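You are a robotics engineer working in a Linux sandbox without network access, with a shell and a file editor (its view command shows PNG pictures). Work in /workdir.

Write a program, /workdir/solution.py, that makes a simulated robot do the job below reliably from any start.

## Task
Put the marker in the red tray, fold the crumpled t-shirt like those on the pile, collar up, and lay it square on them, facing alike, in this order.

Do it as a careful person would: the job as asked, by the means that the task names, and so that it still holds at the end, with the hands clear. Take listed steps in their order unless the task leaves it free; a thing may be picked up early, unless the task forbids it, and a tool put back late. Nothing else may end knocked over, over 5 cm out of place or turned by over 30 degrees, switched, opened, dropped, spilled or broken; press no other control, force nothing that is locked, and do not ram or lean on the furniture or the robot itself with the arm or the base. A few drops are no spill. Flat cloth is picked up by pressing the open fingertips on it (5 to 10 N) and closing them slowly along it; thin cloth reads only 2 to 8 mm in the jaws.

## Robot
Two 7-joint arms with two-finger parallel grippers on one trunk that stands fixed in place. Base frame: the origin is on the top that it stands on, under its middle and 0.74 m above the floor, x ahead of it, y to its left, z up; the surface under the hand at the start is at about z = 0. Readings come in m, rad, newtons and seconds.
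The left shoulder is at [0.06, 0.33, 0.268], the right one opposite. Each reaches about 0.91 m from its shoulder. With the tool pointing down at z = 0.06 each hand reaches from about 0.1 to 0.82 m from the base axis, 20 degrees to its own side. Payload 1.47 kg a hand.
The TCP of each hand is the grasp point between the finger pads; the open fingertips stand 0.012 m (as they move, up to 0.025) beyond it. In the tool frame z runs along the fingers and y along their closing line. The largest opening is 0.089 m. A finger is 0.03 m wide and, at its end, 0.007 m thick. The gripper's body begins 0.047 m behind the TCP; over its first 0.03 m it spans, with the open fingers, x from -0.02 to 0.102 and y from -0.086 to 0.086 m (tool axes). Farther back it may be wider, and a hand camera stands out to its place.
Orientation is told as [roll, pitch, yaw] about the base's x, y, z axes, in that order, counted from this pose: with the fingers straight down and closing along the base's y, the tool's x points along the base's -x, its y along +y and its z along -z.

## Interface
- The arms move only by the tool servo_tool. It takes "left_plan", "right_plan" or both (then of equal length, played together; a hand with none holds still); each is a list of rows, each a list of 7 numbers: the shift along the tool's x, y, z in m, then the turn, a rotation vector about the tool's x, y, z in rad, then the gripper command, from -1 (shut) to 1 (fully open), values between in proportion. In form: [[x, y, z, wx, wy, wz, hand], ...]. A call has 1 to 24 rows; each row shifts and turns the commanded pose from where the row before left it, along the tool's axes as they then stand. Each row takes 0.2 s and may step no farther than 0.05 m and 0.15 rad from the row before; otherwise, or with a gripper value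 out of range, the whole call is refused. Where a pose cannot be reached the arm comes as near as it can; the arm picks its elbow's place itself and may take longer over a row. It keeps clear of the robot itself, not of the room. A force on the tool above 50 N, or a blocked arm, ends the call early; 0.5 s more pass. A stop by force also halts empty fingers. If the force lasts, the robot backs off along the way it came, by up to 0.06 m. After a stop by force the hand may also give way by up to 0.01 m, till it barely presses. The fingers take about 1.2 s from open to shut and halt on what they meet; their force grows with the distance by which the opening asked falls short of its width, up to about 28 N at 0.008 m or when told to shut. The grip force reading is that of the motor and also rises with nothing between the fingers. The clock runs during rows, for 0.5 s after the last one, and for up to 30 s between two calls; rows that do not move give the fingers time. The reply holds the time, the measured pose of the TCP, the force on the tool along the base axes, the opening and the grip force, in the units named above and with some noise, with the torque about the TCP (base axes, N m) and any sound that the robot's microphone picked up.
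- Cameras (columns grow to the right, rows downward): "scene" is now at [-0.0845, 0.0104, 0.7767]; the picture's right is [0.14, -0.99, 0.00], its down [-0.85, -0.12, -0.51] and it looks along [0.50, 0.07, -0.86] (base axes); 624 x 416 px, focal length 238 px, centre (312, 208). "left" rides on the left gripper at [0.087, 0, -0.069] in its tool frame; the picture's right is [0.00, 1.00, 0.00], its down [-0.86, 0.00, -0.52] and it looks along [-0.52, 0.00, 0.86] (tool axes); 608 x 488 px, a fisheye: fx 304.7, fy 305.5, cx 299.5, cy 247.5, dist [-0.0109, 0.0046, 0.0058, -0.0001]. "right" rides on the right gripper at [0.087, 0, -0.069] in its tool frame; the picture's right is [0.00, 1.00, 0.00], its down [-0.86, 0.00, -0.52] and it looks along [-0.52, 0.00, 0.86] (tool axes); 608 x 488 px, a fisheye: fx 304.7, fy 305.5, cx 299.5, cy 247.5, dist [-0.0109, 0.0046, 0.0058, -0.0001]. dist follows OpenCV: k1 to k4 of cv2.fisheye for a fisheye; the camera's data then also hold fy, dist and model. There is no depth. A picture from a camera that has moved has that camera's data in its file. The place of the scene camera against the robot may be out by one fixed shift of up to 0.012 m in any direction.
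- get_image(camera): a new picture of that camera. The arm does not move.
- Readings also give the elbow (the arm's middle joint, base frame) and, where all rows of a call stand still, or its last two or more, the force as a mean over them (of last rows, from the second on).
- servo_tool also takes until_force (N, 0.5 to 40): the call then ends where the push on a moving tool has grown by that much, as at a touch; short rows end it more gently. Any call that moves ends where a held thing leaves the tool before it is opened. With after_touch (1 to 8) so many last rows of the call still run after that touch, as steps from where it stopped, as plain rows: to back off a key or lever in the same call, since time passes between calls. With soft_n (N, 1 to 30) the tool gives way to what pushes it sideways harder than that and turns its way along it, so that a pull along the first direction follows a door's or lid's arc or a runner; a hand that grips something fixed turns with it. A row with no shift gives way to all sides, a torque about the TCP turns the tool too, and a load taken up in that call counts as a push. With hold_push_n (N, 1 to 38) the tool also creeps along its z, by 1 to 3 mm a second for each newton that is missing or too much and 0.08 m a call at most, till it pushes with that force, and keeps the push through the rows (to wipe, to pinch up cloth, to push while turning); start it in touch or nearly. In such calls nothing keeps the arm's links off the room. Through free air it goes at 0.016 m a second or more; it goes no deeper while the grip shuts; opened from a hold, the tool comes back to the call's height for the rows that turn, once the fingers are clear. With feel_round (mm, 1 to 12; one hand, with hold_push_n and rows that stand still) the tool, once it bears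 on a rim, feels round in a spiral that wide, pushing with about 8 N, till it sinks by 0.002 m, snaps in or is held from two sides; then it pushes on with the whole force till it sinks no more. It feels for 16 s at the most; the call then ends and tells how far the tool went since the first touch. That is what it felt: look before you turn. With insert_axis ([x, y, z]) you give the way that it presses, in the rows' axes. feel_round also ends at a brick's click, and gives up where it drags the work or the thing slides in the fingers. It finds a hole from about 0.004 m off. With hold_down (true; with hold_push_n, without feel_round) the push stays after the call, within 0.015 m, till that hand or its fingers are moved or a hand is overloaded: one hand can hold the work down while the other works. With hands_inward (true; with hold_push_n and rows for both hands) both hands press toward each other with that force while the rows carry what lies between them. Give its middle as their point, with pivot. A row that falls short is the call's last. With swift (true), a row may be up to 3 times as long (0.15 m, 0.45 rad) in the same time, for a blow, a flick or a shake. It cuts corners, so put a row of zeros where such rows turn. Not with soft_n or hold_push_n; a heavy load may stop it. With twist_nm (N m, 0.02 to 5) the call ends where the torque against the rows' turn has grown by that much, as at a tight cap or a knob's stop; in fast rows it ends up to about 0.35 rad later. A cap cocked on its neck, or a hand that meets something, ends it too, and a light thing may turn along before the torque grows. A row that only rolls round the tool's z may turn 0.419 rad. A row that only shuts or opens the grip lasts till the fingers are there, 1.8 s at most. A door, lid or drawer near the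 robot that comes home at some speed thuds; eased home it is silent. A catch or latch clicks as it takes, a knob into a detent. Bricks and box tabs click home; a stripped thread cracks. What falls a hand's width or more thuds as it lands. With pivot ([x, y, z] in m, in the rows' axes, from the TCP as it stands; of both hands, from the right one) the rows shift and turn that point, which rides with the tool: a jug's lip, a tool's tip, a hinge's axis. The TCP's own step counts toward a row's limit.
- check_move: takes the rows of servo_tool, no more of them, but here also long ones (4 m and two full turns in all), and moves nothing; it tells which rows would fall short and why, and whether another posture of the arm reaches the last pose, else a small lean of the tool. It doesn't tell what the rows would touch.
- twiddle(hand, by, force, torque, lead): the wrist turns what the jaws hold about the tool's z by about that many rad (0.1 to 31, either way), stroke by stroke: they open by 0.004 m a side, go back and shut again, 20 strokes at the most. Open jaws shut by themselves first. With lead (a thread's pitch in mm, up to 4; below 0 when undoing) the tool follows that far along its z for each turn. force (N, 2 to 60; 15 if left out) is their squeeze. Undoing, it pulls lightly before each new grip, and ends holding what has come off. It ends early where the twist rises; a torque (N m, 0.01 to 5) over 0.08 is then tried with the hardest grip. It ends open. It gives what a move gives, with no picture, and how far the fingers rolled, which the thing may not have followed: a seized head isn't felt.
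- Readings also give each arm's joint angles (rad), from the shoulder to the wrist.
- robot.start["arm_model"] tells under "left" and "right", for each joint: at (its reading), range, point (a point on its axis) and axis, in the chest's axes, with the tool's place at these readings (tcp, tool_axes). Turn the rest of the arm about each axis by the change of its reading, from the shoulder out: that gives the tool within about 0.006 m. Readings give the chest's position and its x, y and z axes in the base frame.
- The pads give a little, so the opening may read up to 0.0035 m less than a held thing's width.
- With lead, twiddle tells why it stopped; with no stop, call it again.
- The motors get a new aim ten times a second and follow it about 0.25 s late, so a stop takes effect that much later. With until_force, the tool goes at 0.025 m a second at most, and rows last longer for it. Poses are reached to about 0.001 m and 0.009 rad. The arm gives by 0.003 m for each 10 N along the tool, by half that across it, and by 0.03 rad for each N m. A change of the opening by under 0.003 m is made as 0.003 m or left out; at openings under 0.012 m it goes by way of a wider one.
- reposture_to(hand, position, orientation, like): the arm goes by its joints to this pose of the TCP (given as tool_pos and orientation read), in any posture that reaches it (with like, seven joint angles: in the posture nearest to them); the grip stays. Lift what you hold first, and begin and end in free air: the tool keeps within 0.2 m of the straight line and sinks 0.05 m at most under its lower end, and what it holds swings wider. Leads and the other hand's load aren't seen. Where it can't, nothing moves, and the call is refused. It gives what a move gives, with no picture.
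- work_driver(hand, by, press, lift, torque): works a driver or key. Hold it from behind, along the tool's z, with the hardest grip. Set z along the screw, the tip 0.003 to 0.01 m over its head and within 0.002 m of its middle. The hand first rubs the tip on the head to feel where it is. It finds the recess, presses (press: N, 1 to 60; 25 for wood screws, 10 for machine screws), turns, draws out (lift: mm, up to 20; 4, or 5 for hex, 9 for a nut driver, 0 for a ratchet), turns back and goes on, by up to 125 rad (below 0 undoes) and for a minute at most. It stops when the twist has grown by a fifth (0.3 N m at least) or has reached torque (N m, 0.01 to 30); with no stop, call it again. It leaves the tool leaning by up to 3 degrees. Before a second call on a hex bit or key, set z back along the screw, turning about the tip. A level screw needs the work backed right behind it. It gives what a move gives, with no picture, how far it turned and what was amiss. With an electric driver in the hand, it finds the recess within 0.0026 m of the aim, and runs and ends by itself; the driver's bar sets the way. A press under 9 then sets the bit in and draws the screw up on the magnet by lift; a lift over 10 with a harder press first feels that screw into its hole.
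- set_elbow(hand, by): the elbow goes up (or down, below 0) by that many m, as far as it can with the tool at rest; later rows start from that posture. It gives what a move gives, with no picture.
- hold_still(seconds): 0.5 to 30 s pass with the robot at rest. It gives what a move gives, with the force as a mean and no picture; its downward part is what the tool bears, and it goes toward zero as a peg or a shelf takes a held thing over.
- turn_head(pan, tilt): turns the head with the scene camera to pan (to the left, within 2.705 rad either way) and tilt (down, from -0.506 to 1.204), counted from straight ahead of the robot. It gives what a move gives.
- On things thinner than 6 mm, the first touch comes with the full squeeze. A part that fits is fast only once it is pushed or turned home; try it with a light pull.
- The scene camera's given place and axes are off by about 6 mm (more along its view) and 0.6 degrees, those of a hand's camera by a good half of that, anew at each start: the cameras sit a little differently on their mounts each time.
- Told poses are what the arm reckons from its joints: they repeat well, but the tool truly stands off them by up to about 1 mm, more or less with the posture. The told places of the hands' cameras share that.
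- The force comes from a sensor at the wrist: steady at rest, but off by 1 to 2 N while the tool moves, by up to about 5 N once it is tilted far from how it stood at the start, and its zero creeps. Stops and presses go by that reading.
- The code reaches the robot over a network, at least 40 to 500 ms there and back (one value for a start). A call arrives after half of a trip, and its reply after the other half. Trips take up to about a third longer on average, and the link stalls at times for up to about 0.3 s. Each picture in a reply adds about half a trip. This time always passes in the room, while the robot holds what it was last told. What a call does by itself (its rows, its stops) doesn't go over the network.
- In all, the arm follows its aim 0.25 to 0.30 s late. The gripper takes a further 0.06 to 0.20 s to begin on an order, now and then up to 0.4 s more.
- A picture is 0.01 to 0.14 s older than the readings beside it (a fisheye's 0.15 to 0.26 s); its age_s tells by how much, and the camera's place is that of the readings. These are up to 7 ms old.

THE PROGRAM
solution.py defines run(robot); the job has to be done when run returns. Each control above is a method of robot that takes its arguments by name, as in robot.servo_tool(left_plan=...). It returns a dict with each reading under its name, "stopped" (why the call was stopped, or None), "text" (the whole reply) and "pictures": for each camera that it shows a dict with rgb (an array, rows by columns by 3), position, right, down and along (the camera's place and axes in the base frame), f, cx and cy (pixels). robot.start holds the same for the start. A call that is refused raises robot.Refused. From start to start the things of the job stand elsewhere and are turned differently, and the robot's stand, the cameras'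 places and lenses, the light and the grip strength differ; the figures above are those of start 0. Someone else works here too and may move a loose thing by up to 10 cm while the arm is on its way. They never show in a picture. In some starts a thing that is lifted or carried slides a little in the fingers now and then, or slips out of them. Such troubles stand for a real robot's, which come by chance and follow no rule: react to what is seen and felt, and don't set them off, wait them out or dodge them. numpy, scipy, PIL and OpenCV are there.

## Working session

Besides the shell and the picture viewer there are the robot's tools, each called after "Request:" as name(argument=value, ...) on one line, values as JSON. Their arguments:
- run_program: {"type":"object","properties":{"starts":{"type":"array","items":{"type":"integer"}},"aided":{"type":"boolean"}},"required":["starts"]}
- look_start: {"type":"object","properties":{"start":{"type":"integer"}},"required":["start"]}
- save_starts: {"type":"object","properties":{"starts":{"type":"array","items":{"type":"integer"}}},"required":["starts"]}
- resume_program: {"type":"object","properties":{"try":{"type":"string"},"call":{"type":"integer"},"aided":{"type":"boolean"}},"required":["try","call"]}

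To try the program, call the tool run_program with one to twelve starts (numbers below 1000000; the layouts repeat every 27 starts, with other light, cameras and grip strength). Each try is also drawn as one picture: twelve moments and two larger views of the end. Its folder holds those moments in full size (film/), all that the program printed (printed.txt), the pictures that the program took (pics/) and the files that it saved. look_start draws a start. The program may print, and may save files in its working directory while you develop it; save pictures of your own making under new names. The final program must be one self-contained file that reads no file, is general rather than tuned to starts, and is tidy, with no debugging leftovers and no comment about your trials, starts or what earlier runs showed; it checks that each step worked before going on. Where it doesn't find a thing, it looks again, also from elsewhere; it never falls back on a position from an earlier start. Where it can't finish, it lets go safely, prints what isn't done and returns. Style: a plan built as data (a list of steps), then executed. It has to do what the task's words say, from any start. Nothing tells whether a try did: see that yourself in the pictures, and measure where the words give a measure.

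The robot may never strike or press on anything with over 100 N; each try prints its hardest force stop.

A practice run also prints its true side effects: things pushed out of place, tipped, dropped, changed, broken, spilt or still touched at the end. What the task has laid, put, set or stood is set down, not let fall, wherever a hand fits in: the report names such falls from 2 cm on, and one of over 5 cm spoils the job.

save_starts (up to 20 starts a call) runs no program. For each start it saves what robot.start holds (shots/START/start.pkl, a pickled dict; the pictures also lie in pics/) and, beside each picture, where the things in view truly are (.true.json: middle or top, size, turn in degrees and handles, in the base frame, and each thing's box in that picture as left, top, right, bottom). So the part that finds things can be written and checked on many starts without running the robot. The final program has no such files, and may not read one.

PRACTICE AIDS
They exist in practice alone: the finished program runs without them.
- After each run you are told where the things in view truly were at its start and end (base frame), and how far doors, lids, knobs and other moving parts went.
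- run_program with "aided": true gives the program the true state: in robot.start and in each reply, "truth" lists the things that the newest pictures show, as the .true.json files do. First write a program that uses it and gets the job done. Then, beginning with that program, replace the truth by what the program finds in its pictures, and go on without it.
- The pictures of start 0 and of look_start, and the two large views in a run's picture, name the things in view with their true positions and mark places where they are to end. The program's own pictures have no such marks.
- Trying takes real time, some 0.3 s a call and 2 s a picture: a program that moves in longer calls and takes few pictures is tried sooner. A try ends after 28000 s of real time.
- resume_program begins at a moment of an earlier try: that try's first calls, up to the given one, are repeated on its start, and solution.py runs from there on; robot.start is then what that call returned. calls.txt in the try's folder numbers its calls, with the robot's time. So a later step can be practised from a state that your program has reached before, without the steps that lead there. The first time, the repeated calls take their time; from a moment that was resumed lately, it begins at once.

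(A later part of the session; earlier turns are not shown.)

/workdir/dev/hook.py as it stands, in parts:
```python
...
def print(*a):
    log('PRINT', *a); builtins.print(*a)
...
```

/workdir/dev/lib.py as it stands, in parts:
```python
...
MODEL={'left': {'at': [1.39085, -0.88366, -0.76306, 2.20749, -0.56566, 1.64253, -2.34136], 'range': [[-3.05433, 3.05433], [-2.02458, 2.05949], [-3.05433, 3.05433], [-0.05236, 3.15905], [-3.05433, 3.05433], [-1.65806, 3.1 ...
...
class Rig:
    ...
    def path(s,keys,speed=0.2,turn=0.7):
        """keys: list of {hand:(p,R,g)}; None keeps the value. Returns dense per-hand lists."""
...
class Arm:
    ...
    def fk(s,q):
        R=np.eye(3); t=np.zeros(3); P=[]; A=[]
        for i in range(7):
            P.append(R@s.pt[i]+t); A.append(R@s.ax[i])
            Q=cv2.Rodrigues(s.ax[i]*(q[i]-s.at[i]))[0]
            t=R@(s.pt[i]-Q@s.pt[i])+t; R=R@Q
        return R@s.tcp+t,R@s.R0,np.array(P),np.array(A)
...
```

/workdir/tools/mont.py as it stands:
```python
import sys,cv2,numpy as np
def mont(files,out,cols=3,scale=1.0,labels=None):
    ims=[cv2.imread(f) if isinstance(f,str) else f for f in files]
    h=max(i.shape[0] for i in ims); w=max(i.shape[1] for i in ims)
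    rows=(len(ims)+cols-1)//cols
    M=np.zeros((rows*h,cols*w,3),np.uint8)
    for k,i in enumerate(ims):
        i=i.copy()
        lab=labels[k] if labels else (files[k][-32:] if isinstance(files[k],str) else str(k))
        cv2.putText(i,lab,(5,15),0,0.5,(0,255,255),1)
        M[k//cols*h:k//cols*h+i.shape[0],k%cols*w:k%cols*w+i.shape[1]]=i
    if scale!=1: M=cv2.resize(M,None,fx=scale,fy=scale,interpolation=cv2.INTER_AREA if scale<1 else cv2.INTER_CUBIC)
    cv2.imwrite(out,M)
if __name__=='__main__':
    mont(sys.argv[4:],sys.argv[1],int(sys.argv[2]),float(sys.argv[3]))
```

```bash
cd /workdir; grep -v STATE runs/009_start14/log.txt | cut -c1-200; grep -v STATE runs/009_start6/log.txt | cut -c1-200 | tail -32
```

```text
[1] reposture_to rows=0 t=3.2 real=3 
      r [0.3575, -0.5603, 0.3848] [0.0, 5.0, 180.0] F [-0.3, 0.0, 0.2] w 0.0888 q [-0.08, -0.44, -0.46, 1.99, -0.15, 1.48, -0.5]
[2] reposture_to rows=0 t=6.2 real=5 
      l [0.3579, 0.5699, 0.4449] [-0.0, 6.0, -180.0] F [-0.2, 0.3, 0.2] w 0.0888 q [0.01, -0.39, -0.53, 1.76, -0.15, 1.63, -0.51]
[3] pic c003_left 0.191
      TRUTH {'top_z': 0.055, 'own_corners': [[0.428, -0.099, 0.01], [0.367, 0.095, 0.001], [0.333, 0.195, 0.02], [0.362, -0.111, 0.006]], 'neck': [0.324, 0.108, 0.002]}
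[4] pic c004_right 0.172
      TRUTH {'top_z': 0.055, 'own_corners': [[0.428, -0.099, 0.01], [0.367, 0.095, 0.001], [0.333, 0.195, 0.02], [0.362, -0.111, 0.006]], 'neck': [0.324, 0.108, 0.002]}
[5] pic c005_left 0.198
      TRUTH {'top_z': 0.055, 'own_corners': [[0.428, -0.099, 0.01], [0.367, 0.095, 0.001], [0.333, 0.195, 0.02], [0.362, -0.111, 0.006]], 'neck': [0.324, 0.108, 0.002]}
[6] servo_tool rows=14 t=11.1 real=15 
      l [0.5217, 0.4774, 0.1246] [0.0, 0.0, 77.0] F [0.1, -0.2, 0.0] w 0.0696 q [0.28, 0.22, -0.61, 2.13, 0.17, 0.84, -2.23]
[7] pic c007_left 0.209
      TRUTH {'top_z': 0.055, 'own_corners': [[0.428, -0.099, 0.01], [0.367, 0.095, 0.001], [0.333, 0.195, 0.02], [0.362, -0.111, 0.006]], 'neck': [0.324, 0.108, 0.002]}
[8] servo_tool rows=2 t=12.5 real=19 
      l [0.5228, 0.4748, 0.0522] [0.0, 0.0, 77.0] F [0.3, -0.2, 0.2] w 0.0396 q [0.22, 0.38, -0.52, 2.17, 0.31, 0.67, -2.32]
[9] servo_tool rows=2 t=14.7 real=21 stopped in row 2 (left hand): the force on the tool changed by as much as was asked; the commanded pose now lies on the row's line, as far along as th
      l [0.5232, 0.4746, 0.0242] [0.0, 0.0, 77.0] F [-0.6, -0.2, 1.3] w 0.0396 q [0.21, 0.45, -0.5, 2.17, 0.38, 0.61, -2.37]
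[10] servo_tool rows=2 t=16.3 real=22 
      l [0.5234, 0.4747, 0.0259] [0.0, 0.0, 77.0] F [0.2, 0.2, 0.1] w 0.0188 q [0.21, 0.45, -0.51, 2.17, 0.38, 0.61, -2.37]
[11] servo_tool rows=2 t=17.3 real=24 
      l [0.5225, 0.4741, 0.1041] [0.0, 0.0, 77.0] F [0.1, -0.1, -0.7] w 0.0188 q [0.27, 0.26, -0.59, 2.15, 0.21, 0.79, -2.25]
[12] servo_tool rows=20 t=21.9 real=30 
      l [0.3375, -0.1346, 0.1082] [0.0, 0.0, -179.0] F [-0.1, 0.4, -0.3] w 0.0188 q [0.99, 0.37, 0.05, 1.92, -0.02, 0.85, 1.07]
[13] pic c013_right 0.168
      TRUTH {'top_z': 0.055, 'own_corners': [[0.428, -0.099, 0.01], [0.367, 0.095, 0.001], [0.333, 0.195, 0.02], [0.362, -0.111, 0.006]], 'neck': [0.324, 0.108, 0.002]}
[14] servo_tool rows=5 t=23.8 real=35 
      l [0.337, -0.2652, 0.0483] [-0.0, 0.0, -179.0] F [0.0, -0.1, 0.1] w 0.0188 q [1.09, 0.84, 0.06, 1.32, -0.06, 0.98, 1.19]
[15] servo_tool rows=2 t=25.4 real=37 stopped in row 2 (left hand): the force on the tool changed by as much as was asked; the commanded pose now lies on the row's line, as far along as th
      l [0.337, -0.2641, 0.0299] [-0.0, 0.0, -179.0] F [-0.3, -0.1, 0.5] w 0.0188 q [1.09, 0.87, 0.06, 1.33, -0.06, 0.94, 1.19]
[16] servo_tool rows=1 t=26.6 real=39 
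      l [0.337, -0.2641, 0.0298] [-0.0, 0.0, -179.0] F [-0.1, -0.2, 0.1] w 0.0405 q [1.09, 0.87, 0.06, 1.33, -0.06, 0.94, 1.19]
[17] servo_tool rows=4 t=28.1 real=40 
      l [0.3374, -0.2637, 0.1641] [-0.0, 0.0, -179.0] F [-0.3, -0.6, -0.4] w 0.0405 q [1.09, 0.72, 0.07, 1.2, -0.05, 1.23, 1.18]
[18] pic c018_left 0.189
      TRUTH {'top_z': 0.055, 'own_corners': [[0.428, -0.099, 0.01], [0.367, 0.095, 0.001], [0.333, 0.195, 0.02], [0.362, -0.111, 0.006]], 'neck': [0.324, 0.108, 0.002]}
[19] servo_tool rows=14 t=32.5 real=46 
      l [0.4202, 0.2995, 0.3237] [0.0, 0.0, 160.0] F [-0.3, -0.2, 0.1] w 0.0405 q [0.57, -0.44, -0.39, 2.15, -0.16, 1.4, -0.11]
[20] servo_tool rows=12 t=35.5 real=49 
      r [0.3775, -0.0401, 0.4043] [0.0, 6.0, 180.0] F [-0.4, -0.2, 0.0] w 0.0888 q [0.13, -0.24, 0.55, 1.77, 0.06, 1.5, 0.67]
[21] pic c021_right 0.167
      TRUTH {'top_z': 0.055, 'own_corners': [[0.428, -0.099, 0.01], [0.367, 0.095, 0.001], [0.333, 0.195, 0.02], [0.362, -0.111, 0.006]], 'neck': [0.324, 0.108, 0.002]}
[22] servo_tool rows=9 t=38.4 real=53 
      r [0.3475, -0.0758, 0.0547] [0.0, 0.0, 135.0] F [0.1, 0.2, 0.1] w 0.0396 q [0.01, 0.07, 0.7, 2.55, -0.09, 0.54, 1.58]
[23] servo_tool rows=2 t=40.5 real=67 stopped in row 2 (right hand): the force on the tool changed by as much as was asked; the commanded pose now lies on the row's line, as far along as t
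      r [0.3477, -0.0755, 0.026] [0.0, 0.0, 135.0] F [-0.5, -0.2, 2.1] w 0.0396 q [0.05, 0.18, 0.64, 2.56, -0.25, 0.46, 1.69]
[24] servo_tool rows=2 t=42.7 real=92 
      r [0.3477, -0.075, 0.0264] [-0.0, 0.0, 135.0] F [0.1, 0.7, 4.8] w 0.0036 q [0.05, 0.18, 0.64, 2.56, -0.26, 0.44, 1.7]
[25] servo_tool rows=9 t=45.9 real=132 
      l [0.4783, 0.0994, 0.2261] [0.0, 0.0, 150.0] F [0.0, 0.1, -0.1] w 0.0405 q [0.72, 0.03, -0.22, 2.01, 0.01, 1.1, -0.02]
      r [0.2019, -0.0995, 0.1495] [-0.0, 0.0, 135.0] F [0.2, 0.1, -0.4] w 0.0036 q [0.38, -0.75, 0.64, 2.8, 0.49, 1.04, 1.4]
[26] pic c026_left 0.183
      TRUTH {'top_z': 0.144, 'own_corners': [[0.434, -0.112, 0.012], [0.365, 0.086, 0.001], [0.325, 0.181, 0.02], [0.213, -0.128, 0.134]], 'neck': [0.318, 0.092, 0.002]}
[27] servo_tool rows=7 t=49.0 real=167 
      l [0.4309, -0.0814, 0.0558] [0.0, -0.0, 144.0] F [0.0, -0.3, 0.0] w 0.0405 q [0.92, 0.51, -0.09, 1.88, 0.06, 0.76, 0.17]
[28] servo_tool rows=2 t=51.2 real=193 stopped in row 2 (left hand): the force on the tool changed by as much as was asked; the commanded pose now lies on the row's line, as far along as th
      l [0.4319, -0.0815, 0.0284] [-0.0, -0.0, 144.0] F [0.3, -0.3, 2.6] w 0.0405 q [0.91, 0.56, -0.08, 1.88, 0.07, 0.7, 0.17]
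[29] servo_tool rows=2 t=53.1 real=217 
      l [0.4317, -0.0822, 0.0296] [0.0, 0.0, 144.0] F [-0.9, -0.4, 5.4] w 0.0048 q [0.91, 0.56, -0.08, 1.89, 0.07, 0.69, 0.17]
[30] servo_tool rows=23 t=58.3 real=284 
      l [0.4502, 0.3746, 0.5464] [45.0, -0.0, -90.0] F [0.3, -1.2, -0.3] w 0.0041 q [0.33, -0.76, -0.26, 2.08, -0.26, 1.03, 1.68]
      r [0.4518, -0.1324, 0.5478] [-35.0, 30.0, 126.0] F [-0.4, 0.6, -0.5] w 0.0036 q [-0.01, -0.59, 0.43, 1.93, -0.09, 1.03, 1.24]
[31] servo_tool rows=10 t=61.3 real=322 
      l [0.6837, 0.4777, 0.402] [16.0, 3.0, -89.0] F [-0.1, -1.0, -0.7] w 0.0036 q [0.13, 0.45, -0.55, 1.09, 0.27, 1.39, 1.22]
      r [0.6829, -0.0316, 0.4038] [-25.0, 2.0, 120.0] F [-0.8, 0.6, 0.4] w 0.0036 q [0.13, 0.49, 0.5, 1.08, -0.28, 1.18, 1.62]
[32] servo_tool rows=16 t=65.4 real=384 
      l [0.3773, 0.493, 0.0975] [0.0, -0.0, -90.0] F [0.1, -0.7, -0.3] w 0.0036 q [0.2, -0.19, -0.7, 2.62, -0.19, 0.68, 1.24]
      r [0.2897, -0.0079, 0.0799] [0.0, -0.0, 110.0] F [0.6, 0.7, 0.0] w 0.0036 q [0.29, 0.02, 0.66, 2.5, -0.01, 0.63, 2.18]
[33] servo_tool rows=6 t=67.5 real=421 stopped in row 6 (left hand): the arm was blocked (forearm on something outside); the commanded pose is now the measured one
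      l [0.2213, 0.492, 0.2148] [0.0, 0.0, -90.0] F [0.3, -0.5, -0.2] w 0.0036 q [-0.14, -1.05, -0.51, 2.76, -0.44, 1.38, 1.24]
      r [0.1602, -0.0073, 0.2953] [-1.0, -0.0, 100.0] F [0.4, 0.9, 0.1] w 0.0036 q [0.47, -0.63, 0.62, 2.29, 0.35, 1.39, 2.32]
PRINT in run
    snapshot(job, spy, step.__name__); step(job)
                                       ~~~~^^^^^
  File "solution.py", line 652, in spread
    hands.move({"left": At((0.22, left), 0.195), "right": At((0.16, right + 0.005), 0.274, 100)})
    ~~~~~~~~~~^^^^^^^^^^^^^^^^^^^^^^^^^^^^^^^^^^^^^^^^^^^^^^^^^^^^^^^^^^^^^^^^^^^^^^^^^^^^^^^^^^^
  File "solution.py", line 469, in move
    raise Trouble(f"a move was stopped: {stopped}")
<run_path>.Trouble: a move was stopped: stopped in row 6 (left hand): the arm was blocked (forearm on something outside); the commanded pose is now the measured one

      l [0.5263, 0.1514, 0.2261] [-0.0, 0.0, 150.0] F [-0.4, 0.1, -0.2] w 0.0396 q [0.71, 0.11, -0.36, 1.93, 0.04, 1.11, -0.19]
      r [0.2498, -0.0441, 0.1499] [0.0, -0.0, 134.0] F [0.3, 0.2, -0.1] w 0.0048 q [0.22, -0.43, 0.76, 2.59, 0.37, 0.91, 1.49]
[26] pic c026_left 0.166
      TRUTH {'top_z': 0.142, 'own_corners': [[0.483, -0.06, 0.012], [0.416, 0.138, 0.001], [0.375, 0.234, 0.021], [0.267, -0.078, 0.126]], 'neck': [0.368, 0.144, 0.002]}
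[27] servo_tool rows=7 t=61.1 real=231 
      l [0.4792, -0.0324, 0.0552] [0.0, -0.0, 144.0] F [-0.4, -0.2, -0.1] w 0.0396 q [0.89, 0.52, -0.2, 1.88, 0.14, 0.76, -0.01]
[28] servo_tool rows=2 t=63.5 real=257 stopped in row 2 (left hand): the force on the tool changed by as much as was asked; the commanded pose now lies on the row's line, as far along as th
      l [0.4802, -0.0338, 0.0289] [-0.0, -0.0, 144.0] F [-0.2, 0.1, 2.4] w 0.0396 q [0.88, 0.57, -0.18, 1.88, 0.15, 0.71, -0.02]
[29] servo_tool rows=2 t=69.6 real=329 
      l [0.4807, -0.0324, 0.0295] [-0.0, -0.0, 144.0] F [0.3, 0.7, 4.0] w 0.0068 q [0.88, 0.57, -0.18, 1.88, 0.15, 0.71, -0.02]
[30] servo_tool rows=23 t=76.1 real=430 
      l [0.4511, 0.4616, 0.5447] [45.0, -0.0, -90.0] F [0.1, -0.9, -0.6] w 0.0048 q [0.29, -0.74, -0.43, 2.03, -0.21, 1.01, 1.46]
      r [0.4523, -0.0449, 0.5472] [-35.0, 30.0, 125.0] F [-0.3, 0.3, -1.3] w 0.0048 q [-0.08, -0.44, 0.67, 1.75, -0.19, 1.09, 1.46]
[31] servo_tool rows=11 t=79.2 real=474 
      l [0.7283, 0.5633, 0.4011] [27.0, 9.0, -88.0] F [-0.3, -0.8, 0.1] w 0.0048 q [0.09, 0.56, -0.7, 1.08, 0.45, 1.13, 1.03]
      r [0.7272, 0.052, 0.3993] [-40.0, 0.0, 120.0] F [-0.5, 0.3, -0.7] w 0.0048 q [0.15, 0.66, 0.64, 1.04, -0.52, 0.86, 1.79]
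[32] servo_tool rows=17 t=83.7 real=528 
      l [0.3795, 0.5808, 0.0961] [-0.0, -0.0, -90.0] F [0.4, -0.5, 0.0] w 0.0044 q [0.31, 0.02, -0.97, 2.45, 0.02, 0.68, 0.89]
      r [0.2901, 0.08, 0.0801] [0.0, 0.0, 110.0] F [0.4, 0.9, -0.3] w 0.0036 q [0.27, 0.33, 0.8, 2.21, -0.35, 0.74, 2.53]
[33] servo_tool rows=6 t=85.8 real=561 stopped in row 6 (left hand): the arm was blocked (forearm on something outside); the commanded pose is now the measured one
      l [0.2488, 0.5812, 0.1939] [-0.0, 0.0, -90.0] F [0.0, -0.4, -0.4] w 0.0044 q [-0.06, -0.71, -0.77, 2.58, -0.52, 1.16, 1.09]
      r [0.1799, 0.0818, 0.2608] [-0.0, -0.0, 102.0] F [-1.5, 1.6, 1.4] w 0.0036 q [0.24, -0.29, 0.95, 2.11, 0.25, 1.2, 2.44]
PRINT in run
    snapshot(job, spy, step.__name__); step(job)
                                       ~~~~^^^^^
  File "solution.py", line 652, in spread
    hands.move({"left": At((0.22, left), 0.195), "right": At((0.16, right + 0.005), 0.274, 100)})
    ~~~~~~~~~~^^^^^^^^^^^^^^^^^^^^^^^^^^^^^^^^^^^^^^^^^^^^^^^^^^^^^^^^^^^^^^^^^^^^^^^^^^^^^^^^^^^
  File "solution.py", line 469, in move
    raise Trouble(f"a move was stopped: {stopped}")
<run_path>.Trouble: a move was stopped: stopped in row 6 (left hand): the arm was blocked (forearm on something outside); the commanded pose is now the measured one
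```

View /workdir/runs/009_start14/film.png

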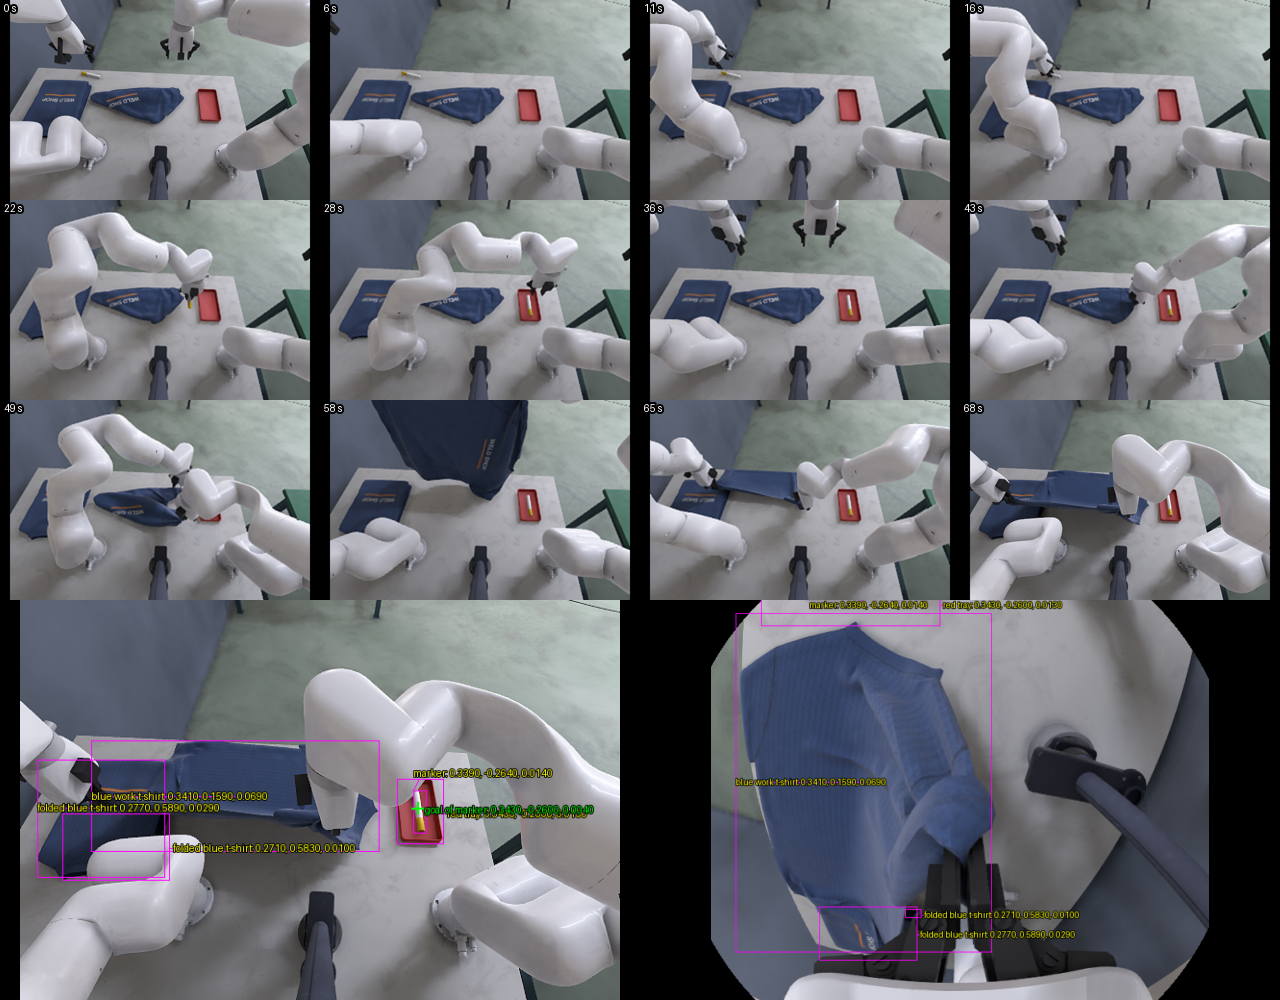

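```bash
cd /workdir; python3 - <<'E'
import sys; sys.path.insert(0,'dev')
from lib import *
np.set_printoptions(precision=3,suppress=True)
a=Arm(MODEL['left'])
for q in ([-0.14,-1.05,-0.51,2.76,-0.44,1.38,1.24],[-0.06,-0.71,-0.77,2.58,-0.52,1.16,1.09],[-0.73,-0.93,-0.15,2.76,-0.11,1.36,0.78],[0.2,-0.19,-0.7,2.62,-0.19,0.68,1.24],[0.01,-0.39,-0.53,1.76,-0.15,1.63,-0.51]):
    c,C,P,A=a.fk(q); print(P[2],P[3],P[4],P[6],c)
E
grep -v STATE runs/009_start6/log.txt | cut -c1-200 | head -48 | grep -v TRUTH; ls runs/009_start14/film; python3 tools/mont.py v/m1.png 2 1.2 runs/009_start6/film/*11*.png runs/009_start14/film/*11*.png runs/009_start14/c003_left.png runs/009_start14/c004_right.png
```

```text
[-0.192  0.295  0.414] [-0.173  0.323  0.454] [0.148 0.467 0.461] [0.221 0.491 0.365] [0.222 0.491 0.215]
[-0.131  0.319  0.49 ] [-0.104  0.357  0.515] [0.182 0.547 0.442] [0.25  0.582 0.346] [0.251 0.583 0.196]
[-0.115  0.173  0.443] [-0.097  0.2    0.485] [0.143 0.455 0.47 ] [0.194 0.505 0.369] [0.19  0.498 0.22 ]
[0.006 0.341 0.556] [0.051 0.366 0.563] [0.304 0.471 0.344] [0.376 0.496 0.247] [0.376 0.496 0.097]
[-0.051  0.331  0.539] [-0.009  0.357  0.556] [0.268 0.532 0.682] [0.344 0.57  0.592] [0.359 0.57  0.443]
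[1] reposture_to rows=0 t=3.1 real=3 
      r [0.3571, -0.5604, 0.3849] [0.0, 5.0, 180.0] F [-0.1, 0.1, -0.2] w 0.0888 q [-0.15, -0.43, -0.41, 1.99, -0.12, 1.48, -0.52]
[2] reposture_to rows=0 t=6.5 real=6 
      l [0.3574, 0.5707, 0.4447] [0.0, 6.0, -180.0] F [-0.4, 0.0, -0.5] w 0.0888 q [0.01, -0.39, -0.54, 1.76, -0.15, 1.63, -0.52]
[3] pic c003_left 0.164
[4] pic c004_right 0.174
[5] pic c005_left 0.181
[6] servo_tool rows=15 t=12.9 real=18 
      l [0.5626, 0.4136, 0.1252] [0.0, 0.0, 68.0] F [-0.1, -0.1, -0.2] w 0.0692 q [0.3, 0.29, -0.5, 2.03, 0.18, 0.87, -2.25]
[7] pic c007_left 0.189
[8] servo_tool rows=2 t=14.7 real=21 
      l [0.5639, 0.4156, 0.0528] [0.0, 0.0, 67.0] F [-0.5, 0.0, 0.1] w 0.0404 q [0.24, 0.43, -0.43, 2.06, 0.27, 0.7, -2.33]
[9] servo_tool rows=2 t=17.1 real=24 stopped in row 2 (left hand): the force on the tool changed by as much as was asked; the commanded pose now lies on the row's line, as far along as th
      l [0.5642, 0.4152, 0.0246] [0.0, 0.0, 67.0] F [-0.6, -0.6, 1.1] w 0.0404 q [0.24, 0.5, -0.42, 2.07, 0.33, 0.64, -2.37]
[10] servo_tool rows=2 t=19.0 real=25 
      l [0.5644, 0.4152, 0.0266] [0.0, 0.0, 67.0] F [-0.5, 0.0, 0.2] w 0.0189 q [0.24, 0.49, -0.42, 2.07, 0.33, 0.64, -2.37]
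[11] servo_tool rows=2 t=20.3 real=27 
      l [0.5633, 0.4146, 0.1043] [0.0, 0.0, 67.0] F [-0.4, 0.3, -0.3] w 0.0189 q [0.28, 0.33, -0.48, 2.04, 0.2, 0.82, -2.28]
[12] servo_tool rows=21 t=25.3 real=34 
      l [0.3581, -0.055, 0.1089] [-0.0, 0.0, -177.0] F [-0.3, 0.3, -0.3] w 0.0189 q [0.95, 0.22, -0.03, 2.14, 0.0, 0.79, 0.97]
[13] pic c013_right 0.156
[14] servo_tool rows=5 t=27.8 real=39 
      l [0.3577, -0.1857, 0.0494] [0.0, 0.0, -177.0] F [-0.2, -0.2, -0.1] w 0.0189 q [1.03, 0.63, 0.02, 1.69, -0.02, 0.82, 1.12]
[15] servo_tool rows=2 t=29.8 real=42 stopped in row 2 (left hand): the force on the tool changed by as much as was asked; the commanded pose now lies on the row's line, as far along as th
      l [0.3577, -0.1852, 0.0305] [-0.0, 0.0, -177.0] F [-0.1, -0.2, 0.8] w 0.0189 q [1.03, 0.67, 0.02, 1.69, -0.02, 0.78, 1.12]
[16] servo_tool rows=1 t=31.2 real=44 
      l [0.3577, -0.1852, 0.0304] [-0.0, 0.0, -177.0] F [-0.1, -0.2, 0.1] w 0.0396 q [1.03, 0.67, 0.02, 1.69, -0.02, 0.78, 1.12]
[17] servo_tool rows=4 t=33.7 real=47 
      l [0.359, -0.1841, 0.1651] [-0.0, 0.0, -177.0] F [0.2, 0.0, -0.2] w 0.0396 q [1.02, 0.47, 0.03, 1.59, -0.02, 1.08, 1.12]
[18] pic c018_left 0.158
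[19] servo_tool rows=12 t=38.5 real=52 
      l [0.4191, 0.3005, 0.3242] [0.0, -0.0, 160.0] F [0.0, -0.3, 0.1] w 0.0396 q [0.61, -0.44, -0.42, 2.15, -0.18, 1.41, -0.09]
[20] servo_tool rows=12 t=42.6 real=57 
      r [0.3771, -0.0413, 0.4051] [-0.0, 6.0, 180.0] F [-0.3, 0.5, -0.1] w 0.0888 q [0.06, -0.26, 0.6, 1.77, 0.08, 1.5, 0.65]
[21] pic c021_right 0.182
[22] servo_tool rows=9 t=46.0 real=61 
      r [0.3947, -0.0221, 0.0548] [-0.0, -0.0, 134.0] F [0.5, 0.0, 0.4] w 0.04 q [0.1, 0.3, 0.64, 2.29, -0.3, 0.63, 1.77]
[23] servo_tool rows=2 t=48.5 real=82 stopped in row 2 (right hand): the force on the tool changed by as much as was asked; the commanded pose now lies on the row's line, as far along as t
      r [0.3952, -0.0218, 0.0266] [-0.0, -0.0, 134.0] F [0.1, 0.1, 1.3] w 0.04 q [0.12, 0.38, 0.61, 2.29, -0.41, 0.56, 1.84]
[24] servo_tool rows=2 t=54.6 real=156 
      r [0.3953, -0.0214, 0.0271] [-0.0, 0.0, 134.0] F [-0.1, 0.3, 4.0] w 0.0052 q [0.12, 0.38, 0.61, 2.29, -0.41, 0.56, 1.85]
00_0s.png
01_6s.png
02_11s.png
03_16s.png
04_22s.png
05_28s.png
06_36s.png
07_43s.png
08_49s.png
09_58s.png
10_65s.png
11_68s.png
```

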